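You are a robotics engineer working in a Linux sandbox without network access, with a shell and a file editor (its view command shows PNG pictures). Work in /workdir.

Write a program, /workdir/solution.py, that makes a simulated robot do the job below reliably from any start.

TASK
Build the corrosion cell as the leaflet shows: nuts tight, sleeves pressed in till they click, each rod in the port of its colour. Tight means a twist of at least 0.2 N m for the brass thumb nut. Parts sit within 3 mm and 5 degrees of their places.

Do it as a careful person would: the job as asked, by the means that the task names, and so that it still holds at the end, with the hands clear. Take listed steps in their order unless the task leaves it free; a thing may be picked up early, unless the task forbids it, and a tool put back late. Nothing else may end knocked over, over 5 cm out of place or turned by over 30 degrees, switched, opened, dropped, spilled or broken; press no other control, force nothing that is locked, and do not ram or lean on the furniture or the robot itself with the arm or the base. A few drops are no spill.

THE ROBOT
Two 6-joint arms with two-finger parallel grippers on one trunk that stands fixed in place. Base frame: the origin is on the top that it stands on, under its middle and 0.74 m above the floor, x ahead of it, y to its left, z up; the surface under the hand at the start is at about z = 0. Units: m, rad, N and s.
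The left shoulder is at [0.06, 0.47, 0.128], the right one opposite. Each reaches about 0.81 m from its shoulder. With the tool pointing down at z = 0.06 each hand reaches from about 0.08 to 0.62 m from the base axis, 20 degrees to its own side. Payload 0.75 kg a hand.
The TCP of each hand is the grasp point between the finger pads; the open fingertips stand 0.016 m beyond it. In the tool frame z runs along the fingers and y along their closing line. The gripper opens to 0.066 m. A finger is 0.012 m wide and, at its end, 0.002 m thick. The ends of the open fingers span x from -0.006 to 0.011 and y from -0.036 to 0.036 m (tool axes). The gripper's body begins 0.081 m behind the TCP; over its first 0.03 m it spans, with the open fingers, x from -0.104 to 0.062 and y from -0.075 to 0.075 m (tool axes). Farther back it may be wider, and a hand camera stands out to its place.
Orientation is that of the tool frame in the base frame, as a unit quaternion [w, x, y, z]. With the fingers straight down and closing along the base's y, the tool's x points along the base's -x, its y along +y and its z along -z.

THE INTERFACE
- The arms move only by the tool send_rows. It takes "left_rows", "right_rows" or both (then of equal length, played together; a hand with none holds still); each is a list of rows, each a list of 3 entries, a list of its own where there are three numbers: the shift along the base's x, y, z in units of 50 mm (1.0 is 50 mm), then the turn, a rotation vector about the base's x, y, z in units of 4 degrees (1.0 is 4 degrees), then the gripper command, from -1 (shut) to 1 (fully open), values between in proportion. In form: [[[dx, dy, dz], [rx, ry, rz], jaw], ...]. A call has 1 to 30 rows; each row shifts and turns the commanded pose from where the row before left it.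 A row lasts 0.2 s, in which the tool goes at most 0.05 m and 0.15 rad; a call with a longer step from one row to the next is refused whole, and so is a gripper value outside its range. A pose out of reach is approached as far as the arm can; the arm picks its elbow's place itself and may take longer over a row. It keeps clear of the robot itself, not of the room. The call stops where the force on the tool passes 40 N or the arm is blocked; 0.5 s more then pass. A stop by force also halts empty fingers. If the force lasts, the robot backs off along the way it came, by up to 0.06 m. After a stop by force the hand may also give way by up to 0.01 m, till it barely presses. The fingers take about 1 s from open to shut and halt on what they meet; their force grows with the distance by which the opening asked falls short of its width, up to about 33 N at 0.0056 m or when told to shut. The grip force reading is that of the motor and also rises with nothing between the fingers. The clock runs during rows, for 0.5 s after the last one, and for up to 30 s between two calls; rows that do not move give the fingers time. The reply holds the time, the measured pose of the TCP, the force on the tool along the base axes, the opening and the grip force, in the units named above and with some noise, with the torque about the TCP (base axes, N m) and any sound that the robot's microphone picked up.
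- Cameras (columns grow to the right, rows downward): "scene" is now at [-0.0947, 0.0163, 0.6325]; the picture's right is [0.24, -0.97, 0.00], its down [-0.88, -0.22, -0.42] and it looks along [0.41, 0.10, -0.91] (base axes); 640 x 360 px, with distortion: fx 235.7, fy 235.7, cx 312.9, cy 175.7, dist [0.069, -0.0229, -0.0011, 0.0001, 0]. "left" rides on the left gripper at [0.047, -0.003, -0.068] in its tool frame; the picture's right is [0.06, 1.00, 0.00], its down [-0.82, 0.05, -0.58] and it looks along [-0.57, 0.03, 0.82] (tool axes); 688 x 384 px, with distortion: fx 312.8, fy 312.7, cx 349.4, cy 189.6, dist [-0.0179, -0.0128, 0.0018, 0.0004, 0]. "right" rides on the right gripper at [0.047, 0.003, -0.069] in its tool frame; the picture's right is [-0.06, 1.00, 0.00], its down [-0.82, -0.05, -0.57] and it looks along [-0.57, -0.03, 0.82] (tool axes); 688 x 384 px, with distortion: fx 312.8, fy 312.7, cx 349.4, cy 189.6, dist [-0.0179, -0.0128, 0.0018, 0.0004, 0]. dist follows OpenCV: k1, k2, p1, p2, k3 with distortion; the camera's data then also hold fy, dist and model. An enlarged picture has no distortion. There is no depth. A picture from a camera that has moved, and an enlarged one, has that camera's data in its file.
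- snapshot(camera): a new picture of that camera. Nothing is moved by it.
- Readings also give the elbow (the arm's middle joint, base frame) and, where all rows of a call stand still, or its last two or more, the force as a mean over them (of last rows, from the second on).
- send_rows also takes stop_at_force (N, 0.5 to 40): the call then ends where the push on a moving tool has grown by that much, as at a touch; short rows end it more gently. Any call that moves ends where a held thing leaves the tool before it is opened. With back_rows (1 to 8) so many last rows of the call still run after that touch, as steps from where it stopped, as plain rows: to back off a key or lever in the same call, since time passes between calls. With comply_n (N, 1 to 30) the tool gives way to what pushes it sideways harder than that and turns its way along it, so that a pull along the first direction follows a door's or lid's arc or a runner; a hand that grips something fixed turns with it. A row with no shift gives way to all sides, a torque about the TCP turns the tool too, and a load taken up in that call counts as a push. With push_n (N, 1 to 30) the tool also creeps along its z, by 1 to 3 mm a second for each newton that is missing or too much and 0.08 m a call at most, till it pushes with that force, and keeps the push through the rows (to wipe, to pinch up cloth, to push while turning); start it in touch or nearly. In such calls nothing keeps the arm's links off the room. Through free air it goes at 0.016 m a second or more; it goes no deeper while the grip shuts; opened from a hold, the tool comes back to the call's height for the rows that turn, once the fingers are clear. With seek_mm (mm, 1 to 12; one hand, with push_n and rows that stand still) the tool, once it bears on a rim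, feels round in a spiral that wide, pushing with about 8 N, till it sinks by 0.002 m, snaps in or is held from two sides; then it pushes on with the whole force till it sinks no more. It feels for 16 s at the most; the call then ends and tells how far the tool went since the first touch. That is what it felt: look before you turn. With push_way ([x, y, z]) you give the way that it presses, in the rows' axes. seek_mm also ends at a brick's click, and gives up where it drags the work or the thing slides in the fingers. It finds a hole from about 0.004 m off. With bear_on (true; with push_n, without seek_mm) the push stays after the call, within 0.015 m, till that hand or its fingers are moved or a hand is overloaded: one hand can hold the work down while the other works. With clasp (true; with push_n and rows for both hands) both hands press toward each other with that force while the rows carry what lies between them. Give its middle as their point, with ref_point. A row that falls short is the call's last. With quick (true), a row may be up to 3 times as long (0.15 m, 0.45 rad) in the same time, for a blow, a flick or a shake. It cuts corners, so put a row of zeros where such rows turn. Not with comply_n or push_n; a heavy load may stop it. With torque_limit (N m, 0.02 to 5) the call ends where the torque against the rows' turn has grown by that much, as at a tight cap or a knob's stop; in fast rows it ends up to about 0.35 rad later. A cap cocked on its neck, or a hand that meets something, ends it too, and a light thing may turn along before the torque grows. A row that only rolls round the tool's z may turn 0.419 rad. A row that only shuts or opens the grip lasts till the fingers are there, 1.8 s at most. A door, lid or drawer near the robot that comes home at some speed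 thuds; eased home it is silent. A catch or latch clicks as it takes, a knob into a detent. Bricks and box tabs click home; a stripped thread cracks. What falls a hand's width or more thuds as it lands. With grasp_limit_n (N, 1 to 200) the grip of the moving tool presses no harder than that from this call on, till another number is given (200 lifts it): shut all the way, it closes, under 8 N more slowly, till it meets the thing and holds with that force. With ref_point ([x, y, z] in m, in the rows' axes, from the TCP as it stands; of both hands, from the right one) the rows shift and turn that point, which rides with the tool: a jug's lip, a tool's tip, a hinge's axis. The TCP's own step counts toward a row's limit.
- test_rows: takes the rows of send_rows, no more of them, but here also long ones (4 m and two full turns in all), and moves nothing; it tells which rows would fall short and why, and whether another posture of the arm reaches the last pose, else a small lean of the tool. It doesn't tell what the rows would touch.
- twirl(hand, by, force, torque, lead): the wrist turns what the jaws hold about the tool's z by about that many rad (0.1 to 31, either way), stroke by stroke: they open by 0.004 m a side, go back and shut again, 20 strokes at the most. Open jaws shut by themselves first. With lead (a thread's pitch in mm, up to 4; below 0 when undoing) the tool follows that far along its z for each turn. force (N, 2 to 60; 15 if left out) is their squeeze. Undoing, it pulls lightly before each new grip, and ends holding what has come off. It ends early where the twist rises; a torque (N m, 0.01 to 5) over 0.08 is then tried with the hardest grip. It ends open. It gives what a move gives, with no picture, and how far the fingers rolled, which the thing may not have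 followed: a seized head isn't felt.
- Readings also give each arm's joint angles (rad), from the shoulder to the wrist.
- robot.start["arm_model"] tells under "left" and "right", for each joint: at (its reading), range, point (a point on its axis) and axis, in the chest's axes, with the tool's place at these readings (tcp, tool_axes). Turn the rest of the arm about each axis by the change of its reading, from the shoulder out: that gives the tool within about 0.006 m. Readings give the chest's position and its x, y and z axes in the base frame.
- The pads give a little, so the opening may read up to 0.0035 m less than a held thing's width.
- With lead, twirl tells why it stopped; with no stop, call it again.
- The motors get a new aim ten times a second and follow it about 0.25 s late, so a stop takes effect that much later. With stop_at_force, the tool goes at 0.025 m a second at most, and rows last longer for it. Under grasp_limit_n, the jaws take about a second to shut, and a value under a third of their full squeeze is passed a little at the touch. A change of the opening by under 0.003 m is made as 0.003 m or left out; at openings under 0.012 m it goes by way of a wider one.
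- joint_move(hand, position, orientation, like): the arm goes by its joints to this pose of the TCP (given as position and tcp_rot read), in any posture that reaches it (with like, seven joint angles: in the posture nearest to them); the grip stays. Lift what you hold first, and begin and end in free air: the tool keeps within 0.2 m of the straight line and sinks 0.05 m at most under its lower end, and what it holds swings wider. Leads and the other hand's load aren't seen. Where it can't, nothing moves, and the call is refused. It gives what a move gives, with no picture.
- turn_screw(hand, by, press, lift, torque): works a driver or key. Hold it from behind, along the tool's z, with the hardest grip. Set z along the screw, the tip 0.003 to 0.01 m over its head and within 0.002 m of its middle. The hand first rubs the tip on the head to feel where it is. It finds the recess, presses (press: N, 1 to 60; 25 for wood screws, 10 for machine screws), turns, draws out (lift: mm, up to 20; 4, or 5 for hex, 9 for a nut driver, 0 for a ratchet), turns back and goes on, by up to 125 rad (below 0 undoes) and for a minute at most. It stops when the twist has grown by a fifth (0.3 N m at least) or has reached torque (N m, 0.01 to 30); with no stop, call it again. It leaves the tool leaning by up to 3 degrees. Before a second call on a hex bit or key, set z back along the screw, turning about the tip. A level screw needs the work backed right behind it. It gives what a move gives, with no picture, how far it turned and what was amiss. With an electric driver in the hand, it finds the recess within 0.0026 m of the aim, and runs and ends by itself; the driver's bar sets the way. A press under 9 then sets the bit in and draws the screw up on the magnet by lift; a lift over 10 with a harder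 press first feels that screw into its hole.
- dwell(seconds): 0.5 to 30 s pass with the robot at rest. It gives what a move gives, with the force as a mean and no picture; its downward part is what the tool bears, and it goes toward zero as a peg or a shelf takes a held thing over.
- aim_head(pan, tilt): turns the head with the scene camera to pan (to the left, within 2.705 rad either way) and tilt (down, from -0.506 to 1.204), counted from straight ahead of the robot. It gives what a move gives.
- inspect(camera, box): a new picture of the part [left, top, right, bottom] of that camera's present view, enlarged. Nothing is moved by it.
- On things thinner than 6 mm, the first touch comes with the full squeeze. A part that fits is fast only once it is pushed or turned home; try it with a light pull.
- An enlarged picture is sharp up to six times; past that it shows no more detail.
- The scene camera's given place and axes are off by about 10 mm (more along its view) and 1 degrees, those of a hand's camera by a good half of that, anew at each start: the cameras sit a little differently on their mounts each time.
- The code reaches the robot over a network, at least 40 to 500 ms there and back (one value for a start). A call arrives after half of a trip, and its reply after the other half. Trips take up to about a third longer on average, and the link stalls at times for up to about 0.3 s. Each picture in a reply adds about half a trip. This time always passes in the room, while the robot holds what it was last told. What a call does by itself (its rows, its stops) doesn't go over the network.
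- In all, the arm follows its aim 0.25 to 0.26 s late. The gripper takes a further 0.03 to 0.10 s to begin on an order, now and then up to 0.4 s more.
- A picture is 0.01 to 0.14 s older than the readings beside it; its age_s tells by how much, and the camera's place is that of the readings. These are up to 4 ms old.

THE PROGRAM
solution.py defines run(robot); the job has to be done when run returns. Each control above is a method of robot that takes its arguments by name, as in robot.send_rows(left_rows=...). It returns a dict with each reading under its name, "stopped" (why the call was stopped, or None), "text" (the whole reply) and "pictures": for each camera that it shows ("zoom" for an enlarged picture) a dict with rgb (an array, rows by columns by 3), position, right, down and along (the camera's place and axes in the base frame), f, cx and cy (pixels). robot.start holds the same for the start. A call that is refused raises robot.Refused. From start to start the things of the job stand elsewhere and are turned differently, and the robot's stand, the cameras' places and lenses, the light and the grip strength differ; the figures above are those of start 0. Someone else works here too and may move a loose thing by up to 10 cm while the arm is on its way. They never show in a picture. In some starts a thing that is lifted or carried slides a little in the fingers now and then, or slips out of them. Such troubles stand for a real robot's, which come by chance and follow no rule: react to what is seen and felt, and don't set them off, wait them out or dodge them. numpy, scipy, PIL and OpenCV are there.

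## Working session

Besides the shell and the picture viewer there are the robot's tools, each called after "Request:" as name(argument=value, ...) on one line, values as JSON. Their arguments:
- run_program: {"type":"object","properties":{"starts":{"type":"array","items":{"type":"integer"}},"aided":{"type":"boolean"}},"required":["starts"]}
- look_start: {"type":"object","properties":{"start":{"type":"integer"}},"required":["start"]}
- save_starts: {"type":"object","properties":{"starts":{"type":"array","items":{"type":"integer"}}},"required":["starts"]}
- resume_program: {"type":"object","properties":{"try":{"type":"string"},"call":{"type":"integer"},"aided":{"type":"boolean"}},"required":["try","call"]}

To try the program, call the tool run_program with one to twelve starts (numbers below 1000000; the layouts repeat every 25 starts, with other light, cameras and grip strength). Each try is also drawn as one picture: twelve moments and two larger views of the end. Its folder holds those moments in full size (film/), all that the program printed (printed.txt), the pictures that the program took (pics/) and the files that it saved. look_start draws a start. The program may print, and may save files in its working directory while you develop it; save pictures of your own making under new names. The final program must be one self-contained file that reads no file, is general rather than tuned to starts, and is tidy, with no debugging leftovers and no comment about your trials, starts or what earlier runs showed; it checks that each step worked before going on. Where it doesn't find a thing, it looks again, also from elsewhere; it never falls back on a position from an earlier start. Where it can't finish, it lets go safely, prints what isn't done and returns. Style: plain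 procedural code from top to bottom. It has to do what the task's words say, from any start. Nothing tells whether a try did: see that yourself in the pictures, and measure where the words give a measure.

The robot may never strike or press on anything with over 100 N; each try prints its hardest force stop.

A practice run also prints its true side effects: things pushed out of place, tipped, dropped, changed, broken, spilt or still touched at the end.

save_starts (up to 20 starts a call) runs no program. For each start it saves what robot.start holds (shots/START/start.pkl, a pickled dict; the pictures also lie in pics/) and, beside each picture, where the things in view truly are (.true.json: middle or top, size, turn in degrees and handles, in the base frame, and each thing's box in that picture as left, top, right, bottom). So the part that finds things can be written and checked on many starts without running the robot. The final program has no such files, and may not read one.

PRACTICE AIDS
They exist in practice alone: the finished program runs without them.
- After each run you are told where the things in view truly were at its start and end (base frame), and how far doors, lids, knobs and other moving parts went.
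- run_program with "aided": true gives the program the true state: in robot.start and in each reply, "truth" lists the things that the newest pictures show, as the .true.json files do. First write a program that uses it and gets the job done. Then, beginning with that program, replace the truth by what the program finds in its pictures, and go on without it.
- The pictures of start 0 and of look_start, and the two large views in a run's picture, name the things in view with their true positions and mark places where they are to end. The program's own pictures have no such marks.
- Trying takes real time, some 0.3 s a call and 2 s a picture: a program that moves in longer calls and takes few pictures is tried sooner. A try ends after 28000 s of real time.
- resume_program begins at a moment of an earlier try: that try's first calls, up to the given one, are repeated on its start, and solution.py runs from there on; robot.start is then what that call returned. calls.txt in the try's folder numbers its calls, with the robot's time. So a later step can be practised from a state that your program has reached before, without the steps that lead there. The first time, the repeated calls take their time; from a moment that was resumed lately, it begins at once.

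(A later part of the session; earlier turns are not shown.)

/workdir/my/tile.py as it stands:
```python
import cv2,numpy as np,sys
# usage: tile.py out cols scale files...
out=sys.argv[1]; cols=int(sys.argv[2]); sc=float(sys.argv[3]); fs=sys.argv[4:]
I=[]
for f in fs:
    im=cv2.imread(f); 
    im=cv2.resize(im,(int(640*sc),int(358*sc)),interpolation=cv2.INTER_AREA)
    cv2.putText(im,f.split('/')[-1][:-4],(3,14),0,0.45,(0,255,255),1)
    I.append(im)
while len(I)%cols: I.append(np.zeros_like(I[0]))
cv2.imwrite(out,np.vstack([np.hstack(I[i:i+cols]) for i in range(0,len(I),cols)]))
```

```bash
cd /workdir && sed -n '360,400p' runs/049_start89/log.txt | cut -c1-260; echo; sed -n '378,400p' runs/049_start81/log.txt | cut -c1-260
```

```text
[510|953|1663] measure sleeve #87 (394.8 -33.6 96.3 | tilt 0.0 -0.1 yaw 95.8) 0.90 was (395.0 -33.5 95.7 | tilt 0.0 0.0 yaw 95.8) 
[510|953|1663] seated sleeve [-0.18 -0.05  0.59]
[510|953|1663] STEP install_next ['sleeve'] 
[510|953|1665] PLAN sleeve right [ 50. -15.] 4.99982898237469 0
[512|960|1682]   any way [(97, 0.98, 0, 0), (96, 0.98, 0, 0), (84, 0.96, 8, 0), (83, 0.98, 10, 0), (83, 0.98, 9, 0)]
[512|960|1682] lie sleeve #88 [ 140.92 -379.59    0.  ] (136.5 -376.1 -0.4 | tilt -0.1 -0.5 yaw -0.0) tilt 0 evidence 97 share 0.98 
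[513|960|1685] measure sleeve #89 (136.5 -376.1 -0.5 | tilt -0.0 -0.1 yaw -0.0) 0.92 was (140.9 -379.6 0.0 | tilt 0.0 0.0 yaw -0.0) 
[515|966|1687]    > send_rows F [1.5, 2.2, 2.8] w 0.0348 | right hand out of reach, approached as far as the arm can: row 3 (row 3: the arm would meet the robot's body; short by 0.004 m and 0.0 rad)
[516|967|1688]    > send_rows F [0.5, 1.0, 4.3] w 0.0348 | right hand out of reach, approached as far as the arm can: row 1 (row 1: the arm would meet the robot's body; short by 0.012 m and 0.0 rad)
[517|968|1688]    > send_rows F [0.2, 1.1, 3.2] w 0.0348 | right hand out of reach, approached as far as the arm can: row 1 (row 1: the arm would meet the robot's body; short by 0.01 m and 0.0 rad)
[518|969|1689]    > send_rows F [0.9, 1.8, 3.4] w 0.0348 | right hand out of reach, approached as far as the arm can: row 1 (row 1: the arm would meet the robot's body; short by 0.011 m and 0.0 rad)
[519|969|1690]    > send_rows F [0.1, 1.5, 4.3] w 0.0348 | right hand out of reach, approached as far as the arm can: row 1 (row 1: the arm would meet the robot's body; short by 0.011 m and 0.0 rad)
[519|969|1690] closed in (1.8 -0.9 -8.1 | tilt 0.5 -0.2 yaw -0.1)
[519|969|1690] TROUBLE the right hand does not get to its place File "solution.py", line 1560, in close_in
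[521|972|1692] STEP install_next ['sleeve'] 
[521|972|1695] PLAN sleeve right [ 50. -15.] 5.661019443376028 0
[525|978|1704]   any way [(92, 0.92, 0, 0), (92, 0.92, 0, 0), (77, 0.92, 10, 0), (75, 0.93, 11, 0), (75, 0.92, 11, 0)]
[525|978|1704] lie sleeve #90 [ 136.52 -376.13   -0.46] (136.3 -375.8 -0.4 | tilt -0.1 -0.4 yaw -0.0) tilt 0 evidence 92 share 0.92 
[526|978|1707] measure sleeve #91 (136.4 -376.0 -0.3 | tilt -0.0 -0.1 yaw -0.0) 0.95 was (136.5 -376.1 -0.5 | tilt 0.0 0.0 yaw -0.0) 
[528|984|1709]    > send_rows F [0.8, 1.1, 4.5] w 0.0348 | right hand out of reach, approached as far as the arm can: row 4 (row 4: the arm would meet the robot's body; short by 0.004 m and 0.0 rad)
[529|985|1710]    > send_rows F [0.0, 2.2, 4.0] w 0.0348 | right hand out of reach, approached as far as the arm can: row 1 (row 1: the arm would meet the robot's body; short by 0.01 m and 0.017 rad)
[530|986|1710]    > send_rows F [0.7, 1.2, 3.8] w 0.0348 | right hand out of reach, approached as far as the arm can: row 1 (row 1: the arm would meet the robot's body; short by 0.009 m and 0.017 rad)
[531|986|1711]    > send_rows F [-0.4, 1.1, 3.7] w 0.0348 | right hand out of reach, approached as far as the arm can: row 1 (row 1: the arm would meet the robot's body; short by 0.009 m and 0.017 rad)
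[532|987|1712]    > send_rows F [0.6, 0.5, 4.1] w 0.0348 | right hand out of reach, approached as far as the arm can: row 1 (row 1: the arm would meet the robot's body; short by 0.009 m and 0.017 rad)
[532|987|1712] closed in (-1.8 0.3 -4.9 | tilt -0.0 0.0 yaw -0.5)
[532|987|1712] TROUBLE the right hand does not get to its place File "solution.py", line 1560, in close_in
[534|990|1714] STEP install_next ['sleeve'] 
[534|990|1716] PLAN sleeve right [ 50. -15.] 6.35599884386048 0
[538|996|1725]   any way [(90, 0.91, 0, -1), (88, 0.91, 0, -1), (76, 0.93, 10, 0), (76, 0.93, 10, 0), (73, 0.9, 11, 0)]
[538|996|1725] lie sleeve #92 [ 136.37 -375.95   -0.29] (136.3 -376.1 -0.5 | tilt -0.1 -0.3 yaw 0.0) tilt 0 evidence 90 share 0.91 
[539|996|1728] measure sleeve #93 (136.3 -376.2 -0.5 | tilt -0.0 -0.1 yaw -0.0) 0.96 was (136.4 -376.0 -0.3 | tilt 0.0 0.0 yaw -0.0) 
[541|1002|1731]    > send_rows F [1.1, 0.5, 4.2] w 0.0348 | right hand out of reach, approached as far as the arm can: row 4 (row 4: the arm would meet the robot's body; short by 0.006 m and 0.0 rad)
[542|1002|1731]    > send_rows F [0.6, 1.0, 4.2] w 0.0348 | right hand out of reach, approached as far as the arm can: row 1 (row 1: the arm would meet the robot's body; short by 0.011 m and 0.017 rad)
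[543|1003|1732]    > send_rows F [0.9, 0.8, 3.5] w 0.0348 | right hand out of reach, approached as far as the arm can: row 1 (row 1: the arm would meet the robot's body; short by 0.011 m and 0.017 rad)
[544|1004|1732]    > send_rows F [0.2, -0.2, 3.6] w 0.0348 | right hand out of reach, approached as far as the arm can: row 1 (row 1: the arm would meet the robot's body; short by 0.012 m and 0.017 rad)
[545|1005|1733]    > send_rows F [0.8, -0.1, 3.4] w 0.0348 | right hand out of reach, approached as far as the arm can: row 1 (row 1: the arm would meet the robot's body; short by 0.012 m and 0.017 rad)
[545|1005|1733] closed in (0.2 0.2 -6.7 | tilt 0.2 0.0 yaw 0.1)
[545|1005|1733] TROUBLE the right hand does not get to its place File "solution.py", line 1560, in close_in
[547|1008|1735] STEP install_next ['sleeve'] 
[547|1008|1738] PLAN sleeve right [ 50. -15.] 7.153270174224869 0
[551|1014|1747]   any way [(87, 0.92, 0, 0), (87, 0.91, 0, 0), (75, 0.91, 10, 0), (75, 0.92, 11, 0), (74, 0.92, 10, 0)]

[530|1123|1815] seated sleeve [-0.   -0.09  0.54]
[530|1123|1815] STEP install_next ['sleeve'] 
[530|1123|1817] PLAN sleeve right [110.  -5.] 2.7886278286660233 0
[532|1132|1829]   any way [(110, 0.96, 0, 1), (109, 0.97, 0, 1), (109, 0.97, 0, 1), (66, 0.85, 16, 0), (66, 0.83, 16, 0)]
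[532|1132|1829] lie sleeve #94 [  39.79 -331.77    0.  ] (37.7 -330.7 0.7 | tilt 0.2 -0.1 yaw 0.0) tilt 0 evidence 110 share 0.96 
[533|1132|1832] measure sleeve #95 (37.7 -330.7 0.8 | tilt 0.1 -0.1 yaw 0.0) 0.97 was (39.8 -331.8 0.0 | tilt 0.0 0.0 yaw 0.0) 
[535|1139|1834]    > send_rows F [-0.2, 1.1, 4.5] w 0.0349 | right hand out of reach, approached as far as the arm can: row 3 (row 3: the arm would meet the robot's body; short by 0.003 m and 0.0 rad)
[536|1140|1835]    > send_rows F [0.5, 0.5, 5.0] w 0.0349 | right hand out of reach, approached as far as the arm can: row 1 (row 1: the arm would meet the robot's body; short by 0.011 m and 0.017 rad)
[537|1141|1836]    > send_rows F [0.8, 0.0, 4.8] w 0.0349 | right hand out of reach, approached as far as the arm can: row 1 (row 1: the arm would meet the robot's body; short by 0.012 m and 0.017 rad)
[538|1142|1836]    > send_rows F [1.0, 0.5, 3.4] w 0.0349 | right hand out of reach, approached as far as the arm can: row 1 (row 1: the arm would meet the robot's body; short by 0.011 m and 0.017 rad)
[539|1143|1837]    > send_rows F [0.4, -0.9, 2.8] w 0.0349 | right hand out of reach, approached as far as the arm can: row 1 (row 1: the arm would meet the robot's body; short by 0.011 m and 0.017 rad)
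[539|1143|1837] closed in (2.3 0.0 -7.9 | tilt -0.0 0.1 yaw 0.1)
[539|1143|1837] TROUBLE the right hand does not get to its place File "solution.py", line 1560, in close_in
[541|1146|1839] STEP install_next ['sleeve'] 
[541|1146|1845] PLAN sleeve right [80. -5.] 2.8071008640008177 0
[545|1154|1855]   any way [(113, 0.98, 0, 1), (112, 0.98, 0, 1), (111, 0.98, 0, 1), (85, 0.85, 1, 1), (73, 0.86, 16, 0)]
[545|1154|1855] lie sleeve #96 [  37.71 -330.74    0.75] (37.9 -330.8 0.8 | tilt 0.1 -0.2 yaw 0.0) tilt 0 evidence 113 share 0.98 
[546|1154|1858] measure sleeve #97 (37.9 -330.9 0.8 | tilt 0.0 -0.1 yaw 0.0) 0.98 was (37.7 -330.7 0.8 | tilt 0.0 0.0 yaw 0.0) 
[548|1162|1860] closed in (-0.4 0.7 0.1 | tilt 0.2 0.0 yaw -0.2)
[549|1162|1862] measure sleeve #98 (37.7 -330.7 0.8 | tilt 0.0 -0.1 yaw 0.0) 0.87 was (37.9 -330.9 0.8 | tilt 0.0 0.0 yaw 0.0) 
[550|1164|1863] closed 0.0196 32.6
[552|1166|1867] load sleeve #99 0.92 [ 0.68 -0.2   0.19 -0.02 -0.07 -0.  ] (37.8 -332.3 40.3 | tilt 0.0 0.1 yaw -0.1) 
[554|1172|1875] load sleeve #100 0.94 [ 0.05  0.   -0.08 -0.02 -0.07 -0.  ] (275.3 -16.6 152.4 | tilt -0.8 -0.6 yaw -31.9) 
```

```bash
cd /workdir && sed -n '1,150p' runs/049_start90/log.txt | grep -v "any way\|lie sleeve" | cut -c1-200; ls runs/049_start90/dbg | grep jpg | head -70 | tr '\n' ' '
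```

```text
[0|0|1] STEP clear_the_view [] 
[8|12|12] STEP calibrate_all [] 
[18|12|24] scene view #1
[18|12|54] range 0.0
[18|12|63]   placing [490.  26.] 4.0 0.71
[18|12|66]   spot lid [378. 428.] (375.1 424.0 4.7 | tilt 0.9 -1.0 yaw -117.6) 1.00
[18|12|70]   spot stand [320. -40.] (320.5 -40.6 -0.9 | tilt 0.9 -1.1 yaw 0.4) 0.89
[18|12|71]   spot gasket [334. 148.] (332.7 147.5 1.3 | tilt 0.9 -0.9 yaw 0.0) 1.00
[18|12|96]   placing [ 414. -286.] 2.0 1.74
[18|12|99]   rods [0.88 0.87 0.87 0.87 0.88 0.87]
[18|12|103]   spot jar [104. -88.] (117.0 -94.7 -3.7 | tilt 1.4 -1.5 yaw -0.0) 0.64
[18|12|105]   spot nut [ 222. -404.] (222.0 -404.8 -2.2 | tilt -0.0 0.0 yaw 0.0) 0.91
[18|12|105]   spot nut [432. -88.] (432.4 -87.9 -1.7 | tilt 0.0 0.0 yaw 0.0) 0.81
[18|12|106]   spot nut [ 278. -168.] (278.3 -167.6 -1.7 | tilt -0.1 -0.0 yaw -0.0) 0.77
[18|12|107]   spot sleeve [182.  60.] (178.7 59.0 2.2 | tilt 0.2 -0.0 yaw 0.0) 0.95
[18|12|108]   spot sleeve [ 328. -240.] (323.2 -236.5 0.7 | tilt -0.0 -0.2 yaw 0.0) 0.97
[18|12|108]   spot sleeve [ 234. -176.] (228.8 -173.6 1.2 | tilt 0.1 -0.2 yaw -0.0) 0.95
[18|12|109]   spot sleeve [ 128. -194.] (125.0 -191.9 1.2 | tilt 0.2 -0.1 yaw 0.0) 0.93
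[18|12|109]   spot sleeve [ 458. -168.] (449.9 -164.4 -1.2 | tilt 0.0 0.1 yaw -0.0) 0.27
[18|12|110]   spot sleeve [ 484. -238.] (477.9 -234.5 -1.1 | tilt 0.1 -0.1 yaw -0.0) 0.80
[18|12|110]   spot sleeve [500. 562.] (500.5 564.8 0.5 | tilt -0.0 -0.1 yaw 0.0) 0.52
[18|12|111]   spot sleeve [ 458. -216.] (461.4 -223.5 1.4 | tilt 0.0 0.0 yaw -0.0) 0.23
[18|12|111]   spot sleeve [ 532. -618.] (536.8 -625.4 1.1 | tilt -0.0 -0.1 yaw 0.0) 0.44
[18|12|111]   spot sleeve [ 680. -590.] (685.4 -595.7 1.1 | tilt -0.0 -0.0 yaw 0.0) 0.38
[18|12|112]   spot sleeve [448. 562.] (452.1 569.0 0.5 | tilt 0.0 0.0 yaw 0.0) 0.37
[18|12|112]   spot sleeve [388. 562.] (392.1 565.7 0.2 | tilt 0.0 0.0 yaw -0.0) 0.45
[18|12|113]   spot sleeve [-34. 542.] (-32.8 547.4 0.8 | tilt 0.0 0.0 yaw 0.0) 0.09
[18|12|113]   spot sleeve [182. 562.] (186.4 569.4 1.4 | tilt -0.0 -0.1 yaw -0.0) 0.35
[18|12|114]   spot sleeve [  6. 632.] (0.3 637.7 0.1 | tilt 0.0 0.0 yaw -0.0) 0.32
[18|12|115]   spot sleeve [326. 562.] (318.7 565.3 1.3 | tilt 0.0 0.0 yaw 0.0) 0.42
[18|12|115]   spot sleeve [610. 560.] (617.2 563.5 1.2 | tilt 0.0 0.1 yaw -0.0) 0.42
[18|12|116]   spot sleeve [542. 560.] (543.4 568.7 -0.4 | tilt -0.0 -0.0 yaw -0.0) 0.49
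[18|12|117]   spot sleeve [ 460. -258.] (462.4 -253.1 -0.2 | tilt -0.0 -0.0 yaw 0.0) 0.18
[18|12|118]   spot sleeve [ 456. -204.] (463.8 -206.6 -1.0 | tilt -0.0 -0.0 yaw 0.0) 0.21
[23|50|143] fingers right 0.89 [np.float64(19.34), np.float64(65.74000000000001)] [-5.78  1.53  4.62 -1.53  8.17 -9.2 ]
[25|50|151] sight right #2 (325.3 -49.4 1.0 | tilt 1.0 -0.6 yaw -1.7) 0.92 was (321.1 -42.0 0.0 | tilt 0.0 0.0 yaw 0.4) 
[28|56|162] sight right #3 (330.7 -52.9 0.3 | tilt 0.5 0.2 yaw -1.9) 0.92 was (333.8 -54.1 0.0 | tilt 0.0 0.0 yaw -2.0) 
[31|63|176] sight right #4 (333.0 -52.8 0.6 | tilt 0.1 0.1 yaw -0.7) 0.93 was (333.0 -52.9 0.0 | tilt 0.0 0.0 yaw -0.7) 
[34|69|192] sight right #5 (332.1 -53.8 -0.2 | tilt 0.1 0.3 yaw -0.6) 0.91 was (332.7 -53.3 0.0 | tilt 0.0 0.0 yaw -0.6) 
[37|74|203] sight right #6 (332.1 -52.7 0.3 | tilt 0.1 0.0 yaw -0.3) 0.94 was (332.4 -53.2 0.0 | tilt 0.0 0.0 yaw -0.4) 
[37|74|203] calibrated right [0.34 0.18 0.21 0.26 0.33] offsets [  0.    -2.92   8.16 -20.27 -12.6  -27.93] base (0.0 0.0 0.0 | tilt 0.0 0.0 yaw 0.0)
[43|90|218] fingers left 0.84 [np.float64(20.139999999999997), np.float64(65.34)] [ 2.69  3.97 -4.67  4.14 -3.71 -4.71]
[45|90|222] sight left #7 (390.6 412.1 1.3 | tilt -0.9 0.7 yaw -117.1) 1.00 was (378.7 427.0 0.0 | tilt 0.0 0.0 yaw -117.6) 
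[48|97|231] sight left #8 (381.8 418.7 0.7 | tilt 0.5 -0.4 yaw -117.2) 1.00 was (384.8 416.4 0.0 | tilt 0.0 0.0 yaw -117.3) 
[51|104|240] sight left #9 (385.7 416.0 0.4 | tilt -0.0 0.1 yaw -117.8) 1.00 was (385.6 416.1 0.0 | tilt 0.0 0.0 yaw -117.7) 
[54|109|249] sight left #10 (384.0 416.3 -0.3 | tilt 0.2 0.1 yaw -118.0) 1.00 was (384.7 416.3 0.0 | tilt 0.0 0.0 yaw -118.0) 
[57|114|258] sight left #11 (384.3 416.7 0.0 | tilt 0.1 0.1 yaw -118.0) 1.00 was (384.3 416.6 0.0 | tilt 0.0 0.0 yaw -118.0) 
[60|121|270] sight left #12 (328.5 -49.1 3.7 | tilt 0.3 0.5 yaw 0.1) 0.98 was (332.6 -52.9 0.0 | tilt 0.0 0.0 yaw -0.3) 
[63|126|278] sight left #13 (329.3 -48.9 2.1 | tilt 0.3 0.3 yaw 0.4) 0.96 was (329.6 -48.5 0.0 | tilt 0.0 0.0 yaw 0.3) 
[63|126|279] calibrated left [0.6  0.22 0.22 0.51 0.06 0.56 0.74] offsets [ 0.   10.87 -5.2  14.36 11.55  8.46] base (3.4 -0.6 0.0 | tilt 0.0 0.0 yaw -0.7)
[74|134|296] scene view #14
[74|134|300] eye [-2.59  0.01  5.37 14.28 19.24  3.99] misfit 0.58
[74|134|305]   placing [504.  10.] 4.0 0.71
[74|134|307]   spot gasket [348. 136.] (346.3 135.2 1.3 | tilt 0.2 -0.2 yaw 0.0) 1.00
[74|134|336]   placing [ 428. -302.] 0.0 1.78
[74|134|337]   rods [0.89 0.9  0.9  0.88 0.91 0.88]
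[74|134|341]   spot jar [114. -96.] (127.6 -104.0 -4.1 | tilt 0.6 -0.7 yaw -0.0) 0.62
[74|134|344]   spot nut [ 290. -180.] (287.5 -178.8 1.7 | tilt -0.1 0.0 yaw 0.0) 0.75
[74|134|345]   spot nut [ 446. -102.] (443.7 -101.5 1.6 | tilt 0.0 0.1 yaw 0.0) 0.74
[74|134|346]   spot nut [ 232. -418.] (229.7 -417.3 0.3 | tilt -0.1 0.1 yaw -0.0) 0.92
[74|134|348]   spot sleeve [194.  50.] (191.9 49.2 -0.7 | tilt 0.2 0.0 yaw 0.0) 0.99
[74|134|348]   spot sleeve [ 244. -188.] (239.1 -184.7 1.8 | tilt 0.0 -0.1 yaw -0.0) 0.95
[74|134|349]   spot sleeve [ 498. -254.] (492.0 -250.7 -0.3 | tilt 0.0 -0.0 yaw 0.0) 0.88
[74|134|350]   spot sleeve [ 340. -254.] (335.4 -250.6 -0.3 | tilt -0.0 -0.0 yaw 0.0) 0.96
[74|134|351]   spot sleeve [ 138. -204.] (135.5 -202.3 -1.7 | tilt 0.1 -0.0 yaw -0.0) 0.97
[74|134|351]   spot sleeve [ -34. -536.] (-30.1 -529.2 -1.0 | tilt -0.0 0.0 yaw 0.0) 0.13
[74|134|352]   spot sleeve [ 20. 620.] (19.9 619.5 -1.2 | tilt -0.0 -0.1 yaw -0.0) 0.42
[74|134|352]   spot sleeve [516. 544.] (516.4 547.0 0.3 | tilt -0.1 -0.1 yaw 0.0) 0.54
[74|134|353]   spot sleeve [-38. 540.] (-44.1 545.1 -0.4 | tilt -0.1 -0.0 yaw 0.0) 0.23
[74|134|354]   spot sleeve [464. 546.] (456.3 542.8 0.1 | tilt -0.0 0.0 yaw 0.0) 0.40
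[74|134|354]   spot sleeve [404. 544.] (407.2 548.4 -0.4 | tilt 0.1 -0.1 yaw 0.0) 0.39
[74|134|355]   spot sleeve [ 476. -188.] (480.2 -185.7 3.8 | tilt -0.0 0.0 yaw 0.0) 0.28
[74|134|356]   spot sleeve [342. 544.] (344.1 537.5 0.0 | tilt -0.0 0.0 yaw -0.0) 0.31
[74|134|356]   spot sleeve [628. 542.] (622.4 541.1 0.5 | tilt -0.0 0.1 yaw 0.0) 0.37
[74|134|357]   spot sleeve [382. 546.] (389.4 551.2 1.1 | tilt 0.1 0.0 yaw 0.0) 0.48
[74|134|357]   spot sleeve [558. 542.] (553.1 545.5 0.3 | tilt 0.0 0.0 yaw -0.0) 0.40
[74|134|357]   spot sleeve [194. 544.] (190.9 548.6 0.8 | tilt 0.0 0.0 yaw 0.0) 0.35
[74|134|358]   spot sleeve [608. 540.] (606.3 545.4 1.0 | tilt 0.0 -0.0 yaw 0.0) 0.48
[74|134|358]   spot sleeve [168. 550.] (177.1 552.1 1.2 | tilt 0.1 -0.1 yaw -0.0) 0.33
[74|134|359]   spot sleeve [292. 546.] (297.5 552.2 0.5 | tilt -0.1 -0.0 yaw -0.0) 0.38
[74|134|359] stock 
   leaflet (504.0 10.0 0.0 | tilt 0.0 0.0 yaw 4.0)  
   rack (428.0 -302.0 0.0 | tilt 0.0 0.0 yaw 0.0)  
   stand (332.6 -52.9 0.0 | tilt 0.0 0.0 yaw -0.3)  
   jar (126.7 -103.8 0.0 | tilt 0.0 0.0 yaw -0.0)  
   gasket (347.3 135.5 0.0 | tilt 0.0 0.0 yaw 0.0)  
   lid (393.5 411.9 0.0 | tilt 0.0 0.0 yaw -118.5)  
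   nut (288.5 -179.2 0.0 | tilt 0.0 0.0 yaw 0.0)  
   nut (445.0 -101.7 0.0 | tilt 0.0 0.0 yaw 0.0)  
   nut (229.9 -417.5 0.0 | tilt 0.0 0.0 yaw -0.0)  
   sleeve (191.6 49.2 0.0 | tilt 0.0 0.0 yaw 0.0)  
   sleeve (240.0 -185.2 0.0 | tilt 0.0 0.0 yaw -0.0)  
   sleeve (491.7 -250.6 0.0 | tilt 0.0 0.0 yaw 0.0)  
   sleeve (335.2 -250.5 0.0 | tilt 0.0 0.0 yaw 0.0)  
   sleeve (135.0 -201.8 0.0 | tilt 0.0 0.0 yaw -0.0)  
   sleeve False False 
   green rod (428.0 -325.0 6.0 | tilt 0.0 0.0 yaw 0.0)  
   red rod (428.0 -187.0 6.0 | tilt 0.0 0.0 yaw 0.0)  
   red rod (428.0 -371.0 6.0 | tilt 0.0 0.0 yaw 0.0)  
   yellow rod (428.0 -233.0 6.0 | tilt 0.0 0.0 yaw 0.0)  
   blue rod (428.0 -279.0 6.0 | tilt 0.0 0.0 yaw 0.0)  
   purple rod (428.0 -417.0 6.0 | tilt 0.0 0.0 yaw 0.0) 
[74|134|359] STEP install_next ['jar'] 
[84|134|380] scene view #15
[84|134|383]   spot sleeve [ -34. -536.] (-32.7 -529.1 -1.0 | tilt -0.0 0.0 yaw -0.0) 0.13
[84|134|384]   spot sleeve [ 18. 622.] (19.9 617.7 -0.7 | tilt -0.0 0.1 yaw -0.0) 0.33
[84|134|384]   spot sleeve [516. 544.] (516.7 546.8 0.3 | tilt -0.1 0.0 yaw 0.0) 0.48
[84|134|385]   spot sleeve [-36. 540.] (-36.9 544.0 0.2 | tilt -0.0 0.0 yaw 0.0) 0.17
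[84|134|385]   spot sleeve [404. 544.] (407.2 548.3 -0.5 | tilt 0.1 -0.1 yaw -0.0) 0.39
[84|134|386]   spot sleeve [464. 546.] (467.8 551.5 -0.1 | tilt -0.0 0.0 yaw -0.0) 0.39
[84|134|386]   spot sleeve [ 476. -184.] (479.8 -183.1 4.1 | tilt -0.0 -0.0 yaw -0.0) 0.28
[84|134|387]   spot sleeve [342. 544.] (335.4 548.1 0.6 | tilt 0.0 -0.1 yaw 0.0) 0.39
[84|134|387]   spot sleeve [628. 542.] (633.1 547.1 0.3 | tilt -0.0 -0.0 yaw 0.0) 0.45
[84|134|388]   spot sleeve [ 476. -226.] (483.0 -223.9 -0.5 | tilt 0.0 0.0 yaw -0.0) 0.25
[84|134|389]   spot sleeve [166. 548.] (161.6 541.2 -0.1 | tilt -0.0 0.0 yaw -0.0) 0.39
[84|134|389]   spot sleeve [556. 542.] (558.8 549.5 0.2 | tilt -0.0 0.0 yaw -0.0) 0.48
[84|134|390]   spot sleeve [196. 544.] (190.6 549.0 0.6 | tilt 0.0 0.1 yaw 0.0) 0.34
[84|134|390]   spot sleeve [382. 546.] (389.2 551.4 0.8 | tilt 0.1 0.0 yaw -0.0) 0.48
[84|134|391]   spot sleeve [234. 548.] (236.7 548.9 0.0 | tilt -0.1 0.0 yaw 0.0) 0.38
[84|134|397] searching ['sleeve'] [[0.47, -0.18], [0.43, -0.45], [0.52, 0.54], [0.4, 0.54], [0.43, -0.17]]
[86|164|404] search view [ 470. -184.    0.] #16
001_scene.jpg 002_cal_stand.jpg 003_cal_stand.jpg 004_cal_stand.jpg 005_cal_stand.jpg 006_cal_stand.jpg 007_cal_lid.jpg 008_cal_lid.jpg 009_cal_lid.jpg 010_cal_lid.jpg 011_cal_lid.jpg 012_cal_stand.jpg 013_cal_stand.jpg 014_scene.jpg 015_scene.jpg 016_search.jpg 017_lie_sleeve.jpg 018_lie_sleeve.jpg 019_lie_sleeve.jpg 020_lie_sleeve.jpg 021_lie_sleeve.jpg 022_lie_sleeve.jpg 023_lie_sleeve.jpg 024_lie_sleeve.jpg 025_lie_sleeve.jpg 026_lie_sleeve.jpg 027_lie_sleeve.jpg 028_lie_sleeve.jpg 029_lie_sleeve.jpg 030_lie_sleeve.jpg 031_lie_sleeve.jpg 032_lie_sleeve.jpg 033_search.jpg 034_lie_sleeve.jpg 035_lie_sleeve.jpg 036_lie_sleeve.jpg 037_lie_sleeve.jpg 038_lie_sleeve.jpg 039_lie_sleeve.jpg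 040_lie_sleeve.jpg 041_lie_sleeve.jpg 042_lie_sleeve.jpg 043_jar.jpg 044_jar.jpg 045_jar.jpg 046_jar.jpg 047_jar.jpg 048_jar.jpg 049_jar.jpg 050_jar.jpg 051_load_jar.jpg 052_load_jar.jpg 053_stand.jpg 054_load_jar.jpg 055_stand.jpg 056_jar.jpg 057_gasket.jpg 058_gasket.jpg 059_load_gasket.jpg 060_load_gasket.jpg 061_stand.jpg 062_load_gasket.jpg 063_stand.jpg 064_gasket.jpg 065_stand.jpg 066_gasket.jpg 067_scene.jpg 068_search.jpg 069_search.jpg 070_search.jpg 
```

View /workdir/runs/049_start90/film.png

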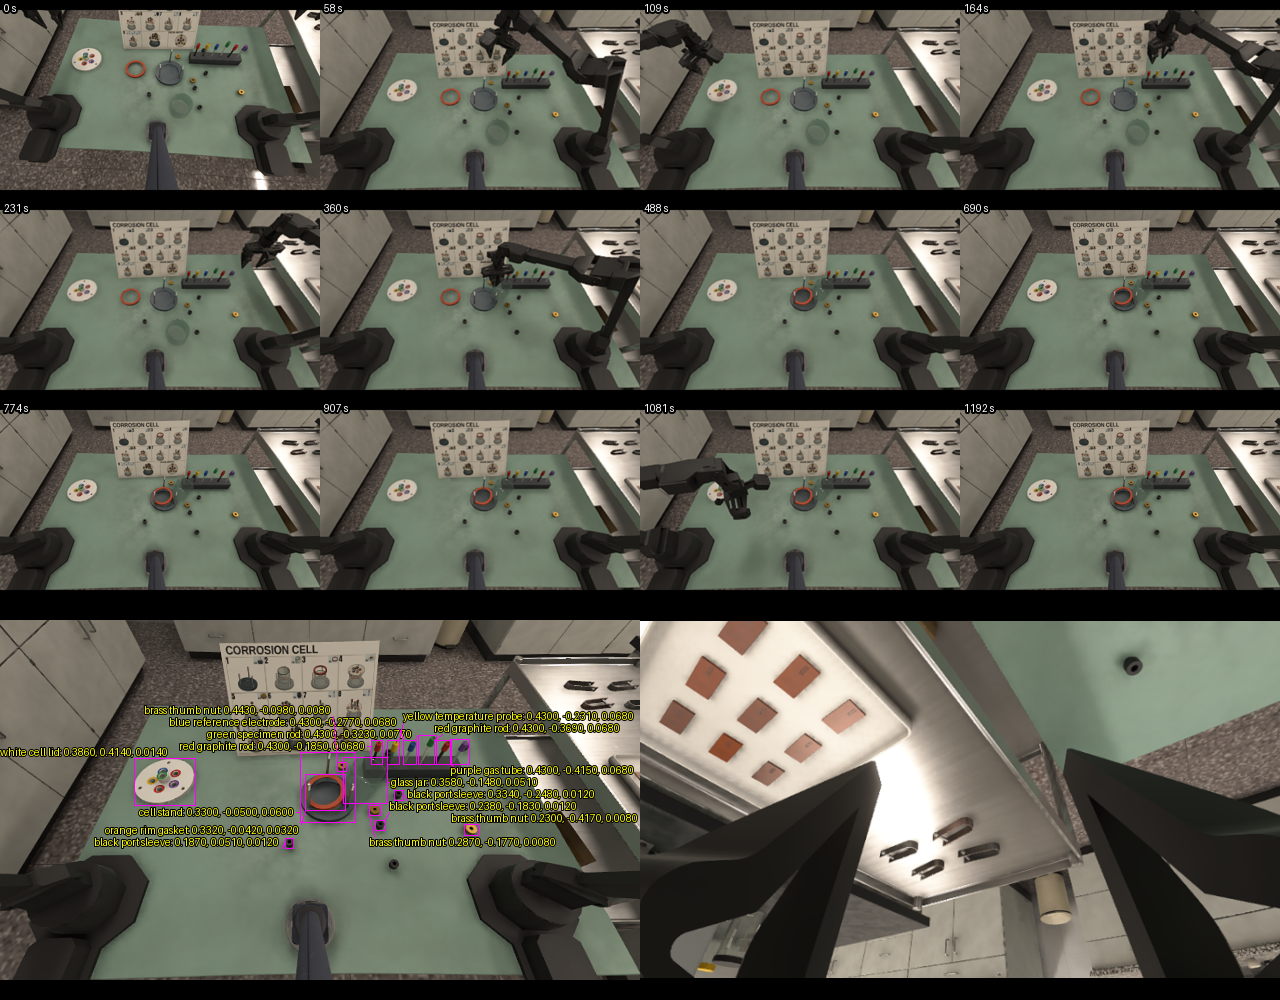

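```bash
cd /workdir && d=runs/049_start90/dbg; python3 my/tile.py my/a.png 4 0.55 $d/043_jar.jpg $d/044_jar.jpg $d/045_jar.jpg $d/046_jar.jpg $d/047_jar.jpg $d/048_jar.jpg $d/049_jar.jpg $d/050_jar.jpg $d/051_load_jar.jpg $d/052_load_jar.jpg $d/054_load_jar.jpg $d/056_jar.jpg; python3 -c "
import cv2;print(cv2.imread('my/a.png').shape, cv2.imread('$d/043_jar.jpg').shape)"
```

```text
(588, 1408, 3) (382, 688, 3)
```

View /workdir/my/a.png

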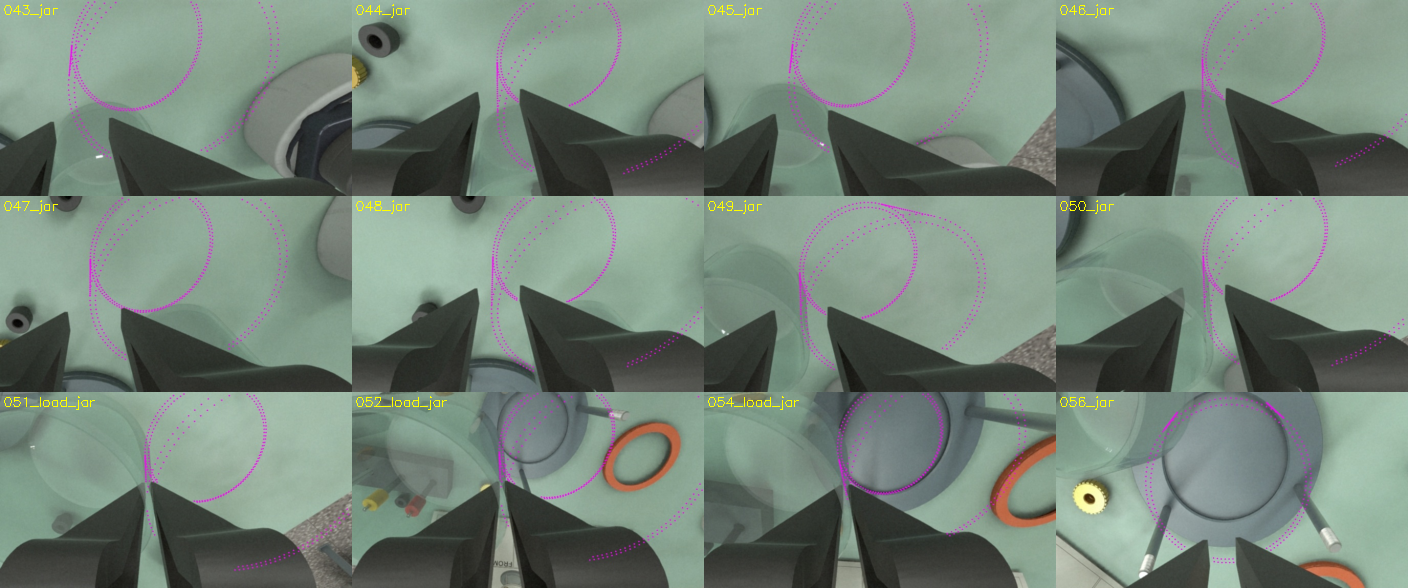

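```bash
cd /workdir; grep -l "test_rows" my/*.py; cat my/dev.py; grep -l "would meet" runs/*/log.txt; df -h /workdir | tail -1
```

```text
my/y1.py
import sys,pickle,glob,os
for f in sorted(glob.glob('/workdir/src/[a-z]_*.py')): exec(compile(open(f).read(),f,'exec'))
np.set_printoptions(precision=2,suppress=True,linewidth=200)
def draw(view,items,sc=1,gamma=1.0):
    im=(255*(np.clip(view['rgb'][:,:,::-1],0,255)/255)**gamma).astype(np.uint8); im=cv2.resize(im,None,fx=sc,fy=sc,interpolation=cv2.INTER_CUBIC)
    for k,it in enumerate(items):
        P=apply(it[1],outline(it[0],it[1],view,it[2] if len(it)>2 else (),spacing=6)[0]) if isinstance(it,tuple) else it
        for u in project(view,P):
            if abs(u).max()<3000: cv2.circle(im,tuple(int(v) for v in ((u+0.5)*sc-0.5)*8),6,[(255,0,255),(0,255,255),(255,255,0)][k%3],-1,cv2.LINE_AA,3)
    return im
def sheet(I,cols,name='/workdir/my/a.png',size=None):
    size=size or I[0].shape[1::-1]; I=[cv2.resize(i,size,interpolation=cv2.INTER_AREA) for i in I]
    while len(I)%cols: I.append(np.zeros_like(I[0]))
    cv2.imwrite(name,np.vstack([np.hstack(I[i:i+cols]) for i in range(0,len(I),cols)]))

def fmt(T): return '(%.1f %.1f %.1f | tilt %.2f %.2f yaw %.2f)'%(*(T[:3,3]*1000),T[0,2]/DEG,T[1,2]/DEG,yaw_of(T)/DEG)
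def load_view(f,camera=None):
    d=pickle.load(open(f,'rb')); pic=dict(d['pic'],rgb=cv2.imdecode(d['jpg'],cv2.IMREAD_COLOR))
    v=make_view(pic,d['camera'] if camera is None else camera); v.update({k:x for k,x in d.items() if k not in('jpg','hidden','camera','pic')}); v['raw']=pic
    v['hidden']=None if d['hidden'] is None else cv2.imdecode(d['hidden'],0)
    return v
import json,functools
@functools.cache
def run_tint(run,cam):
    p=json.load(open(run+'/pics/000_%s.json'%cam)); p['rgb']=cv2.imread(run+'/pics/000_%s.png'%cam)[:,:,::-1]; return tint_of(p)
def load_tinted(f):
    """a saved view with the tint of its camera (for runs before 041 it is worked out here)"""
    v=load_view(f); run=os.path.dirname(os.path.dirname(f))
    if 'tint' not in v:
        cam='scene' if 'q' not in v else min(('left','right'),key=lambda s:length((forward(s,v['q'])@CAMERA_MOUNT[s]-v['camera'])[:3,3]))
        v['tint']=run_tint(run,cam)
    if v['tint'] is not None: v['rgb']=make_view(v['raw'],v['camera'],v['tint'])['rgb']
    return v
runs/028_start1/log.txt
runs/029_start1/log.txt
runs/033_start14/log.txt
runs/046_start64/log.txt
runs/049_start81/log.txt
runs/049_start89/log.txt
/dev/vda        252G   15G   67G  18% /
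```

```bash
cd /workdir && grep -h "TROUBLE" runs/04[069]_*/log.txt | sed -E 's/^\[[^]]*\] //; s/ File.*in / in /' | sort | uniq -c | sort -rn; grep -B6 -A8 "TROUBLE" runs/049_start86/log.txt | cut -c1-200
```

```text
     13 TROUBLE the right hand does not get to its place in close_in
      9 TROUBLE not to be found: gasket in find
      6 TROUBLE the purple rod is not where it was in locate
      5 TROUBLE the lid is not where it was in locate
      5 TROUBLE no hand can bring the nut to its place in install_next
      3 TROUBLE the jar was missed in pick
      3 TROUBLE not to be found: purple rod in find
      2 TROUBLE the sleeve is not where it was in locate
      2 TROUBLE the left arm was stopped on its way: stopped in row 6 (left hand): the held thing left the tool; the commanded pose is now the measured one in play_freely
      2 TROUBLE not to be found: lid in find
      1 TROUBLE the right camera does not see its fingers in sight
      1 TROUBLE the purple rod does not sit in its place in check_seated
      1 TROUBLE the lid is not where it was in calibrate_scene_camera
      1 TROUBLE the left arm was stopped on its way: stopped in row 8 (left hand): the held thing left the tool; the commanded pose is now the measured one in play_freely
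      1 TROUBLE the left arm was stopped on its way: stopped in row 30 (left hand): the held thing left the tool; the commanded pose is now the measured one in play_freely
      1 TROUBLE the jar is not where it was in locate
      1 TROUBLE the jar has slid far in the fingers in pick
      1 TROUBLE the gasket does not sit in its place in check_seated
      1 TROUBLE the fingers lost a nut in turn_nut
      1 TROUBLE not to be found: lid, green rod, red rod, red rod, yellow rod, blue rod, purple rod in find
      1 TROUBLE not to be found: green rod, red rod, red rod, purple rod in find
      1 TROUBLE a pose is out of the right arm's reach in need_joints
[134|261|575] measure gasket #30 (246.2 -2.4 83.1 | tilt -0.0 -0.0 yaw 12.4) 0.94 was (246.5 -3.1 82.9 | tilt 0.0 0.0 yaw 12.4) 
[134|261|575] seated gasket [-0.3   0.69  0.2 ]
[134|261|575] STEP install_next ['lid'] 
[134|261|576] PLAN lid left [40.  0.] 0.8517882182156093 0
[136|265|582] measure stand #31 (246.2 -1.9 -0.1 | tilt 0.1 -0.0 yaw -2.6) 0.71 was (246.5 -1.9 -0.1 | tilt 0.0 0.0 yaw -2.6) 
[138|273|591] measure lid #32 (357.1 368.3 0.9 | tilt 0.0 -0.0 yaw 176.0) 0.19 was (345.5 366.0 0.0 | tilt 0.0 0.0 yaw 171.2) 
[138|273|591] TROUBLE the lid is not where it was File "solution.py", line 1415, in locate
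[140|278|594] STEP install_next ['lid'] 
[151|282|609] scene view #33
[151|282|611]   spot lid [302. 394.] (301.6 394.2 -0.1 | tilt 0.3 0.1 yaw 170.3) 1.00
[151|282|611] searching ['lid'] []
[151|282|611] PLAN lid left [70.  0.] 0.8566826923744418 0
[153|294|620] measure stand #34 (246.1 -2.0 0.3 | tilt 0.0 -0.0 yaw -2.6) 0.67 was (246.2 -1.9 -0.1 | tilt 0.0 0.0 yaw -2.6) 
[155|302|627] measure lid #35 (301.0 394.3 0.3 | tilt -0.1 0.2 yaw 170.1) 0.98 was (301.6 394.1 0.0 | tilt 0.0 0.0 yaw 170.3) 
[157|306|630] closed in (-0.2 0.9 0.6 | tilt -0.1 0.2 yaw -0.2)
```

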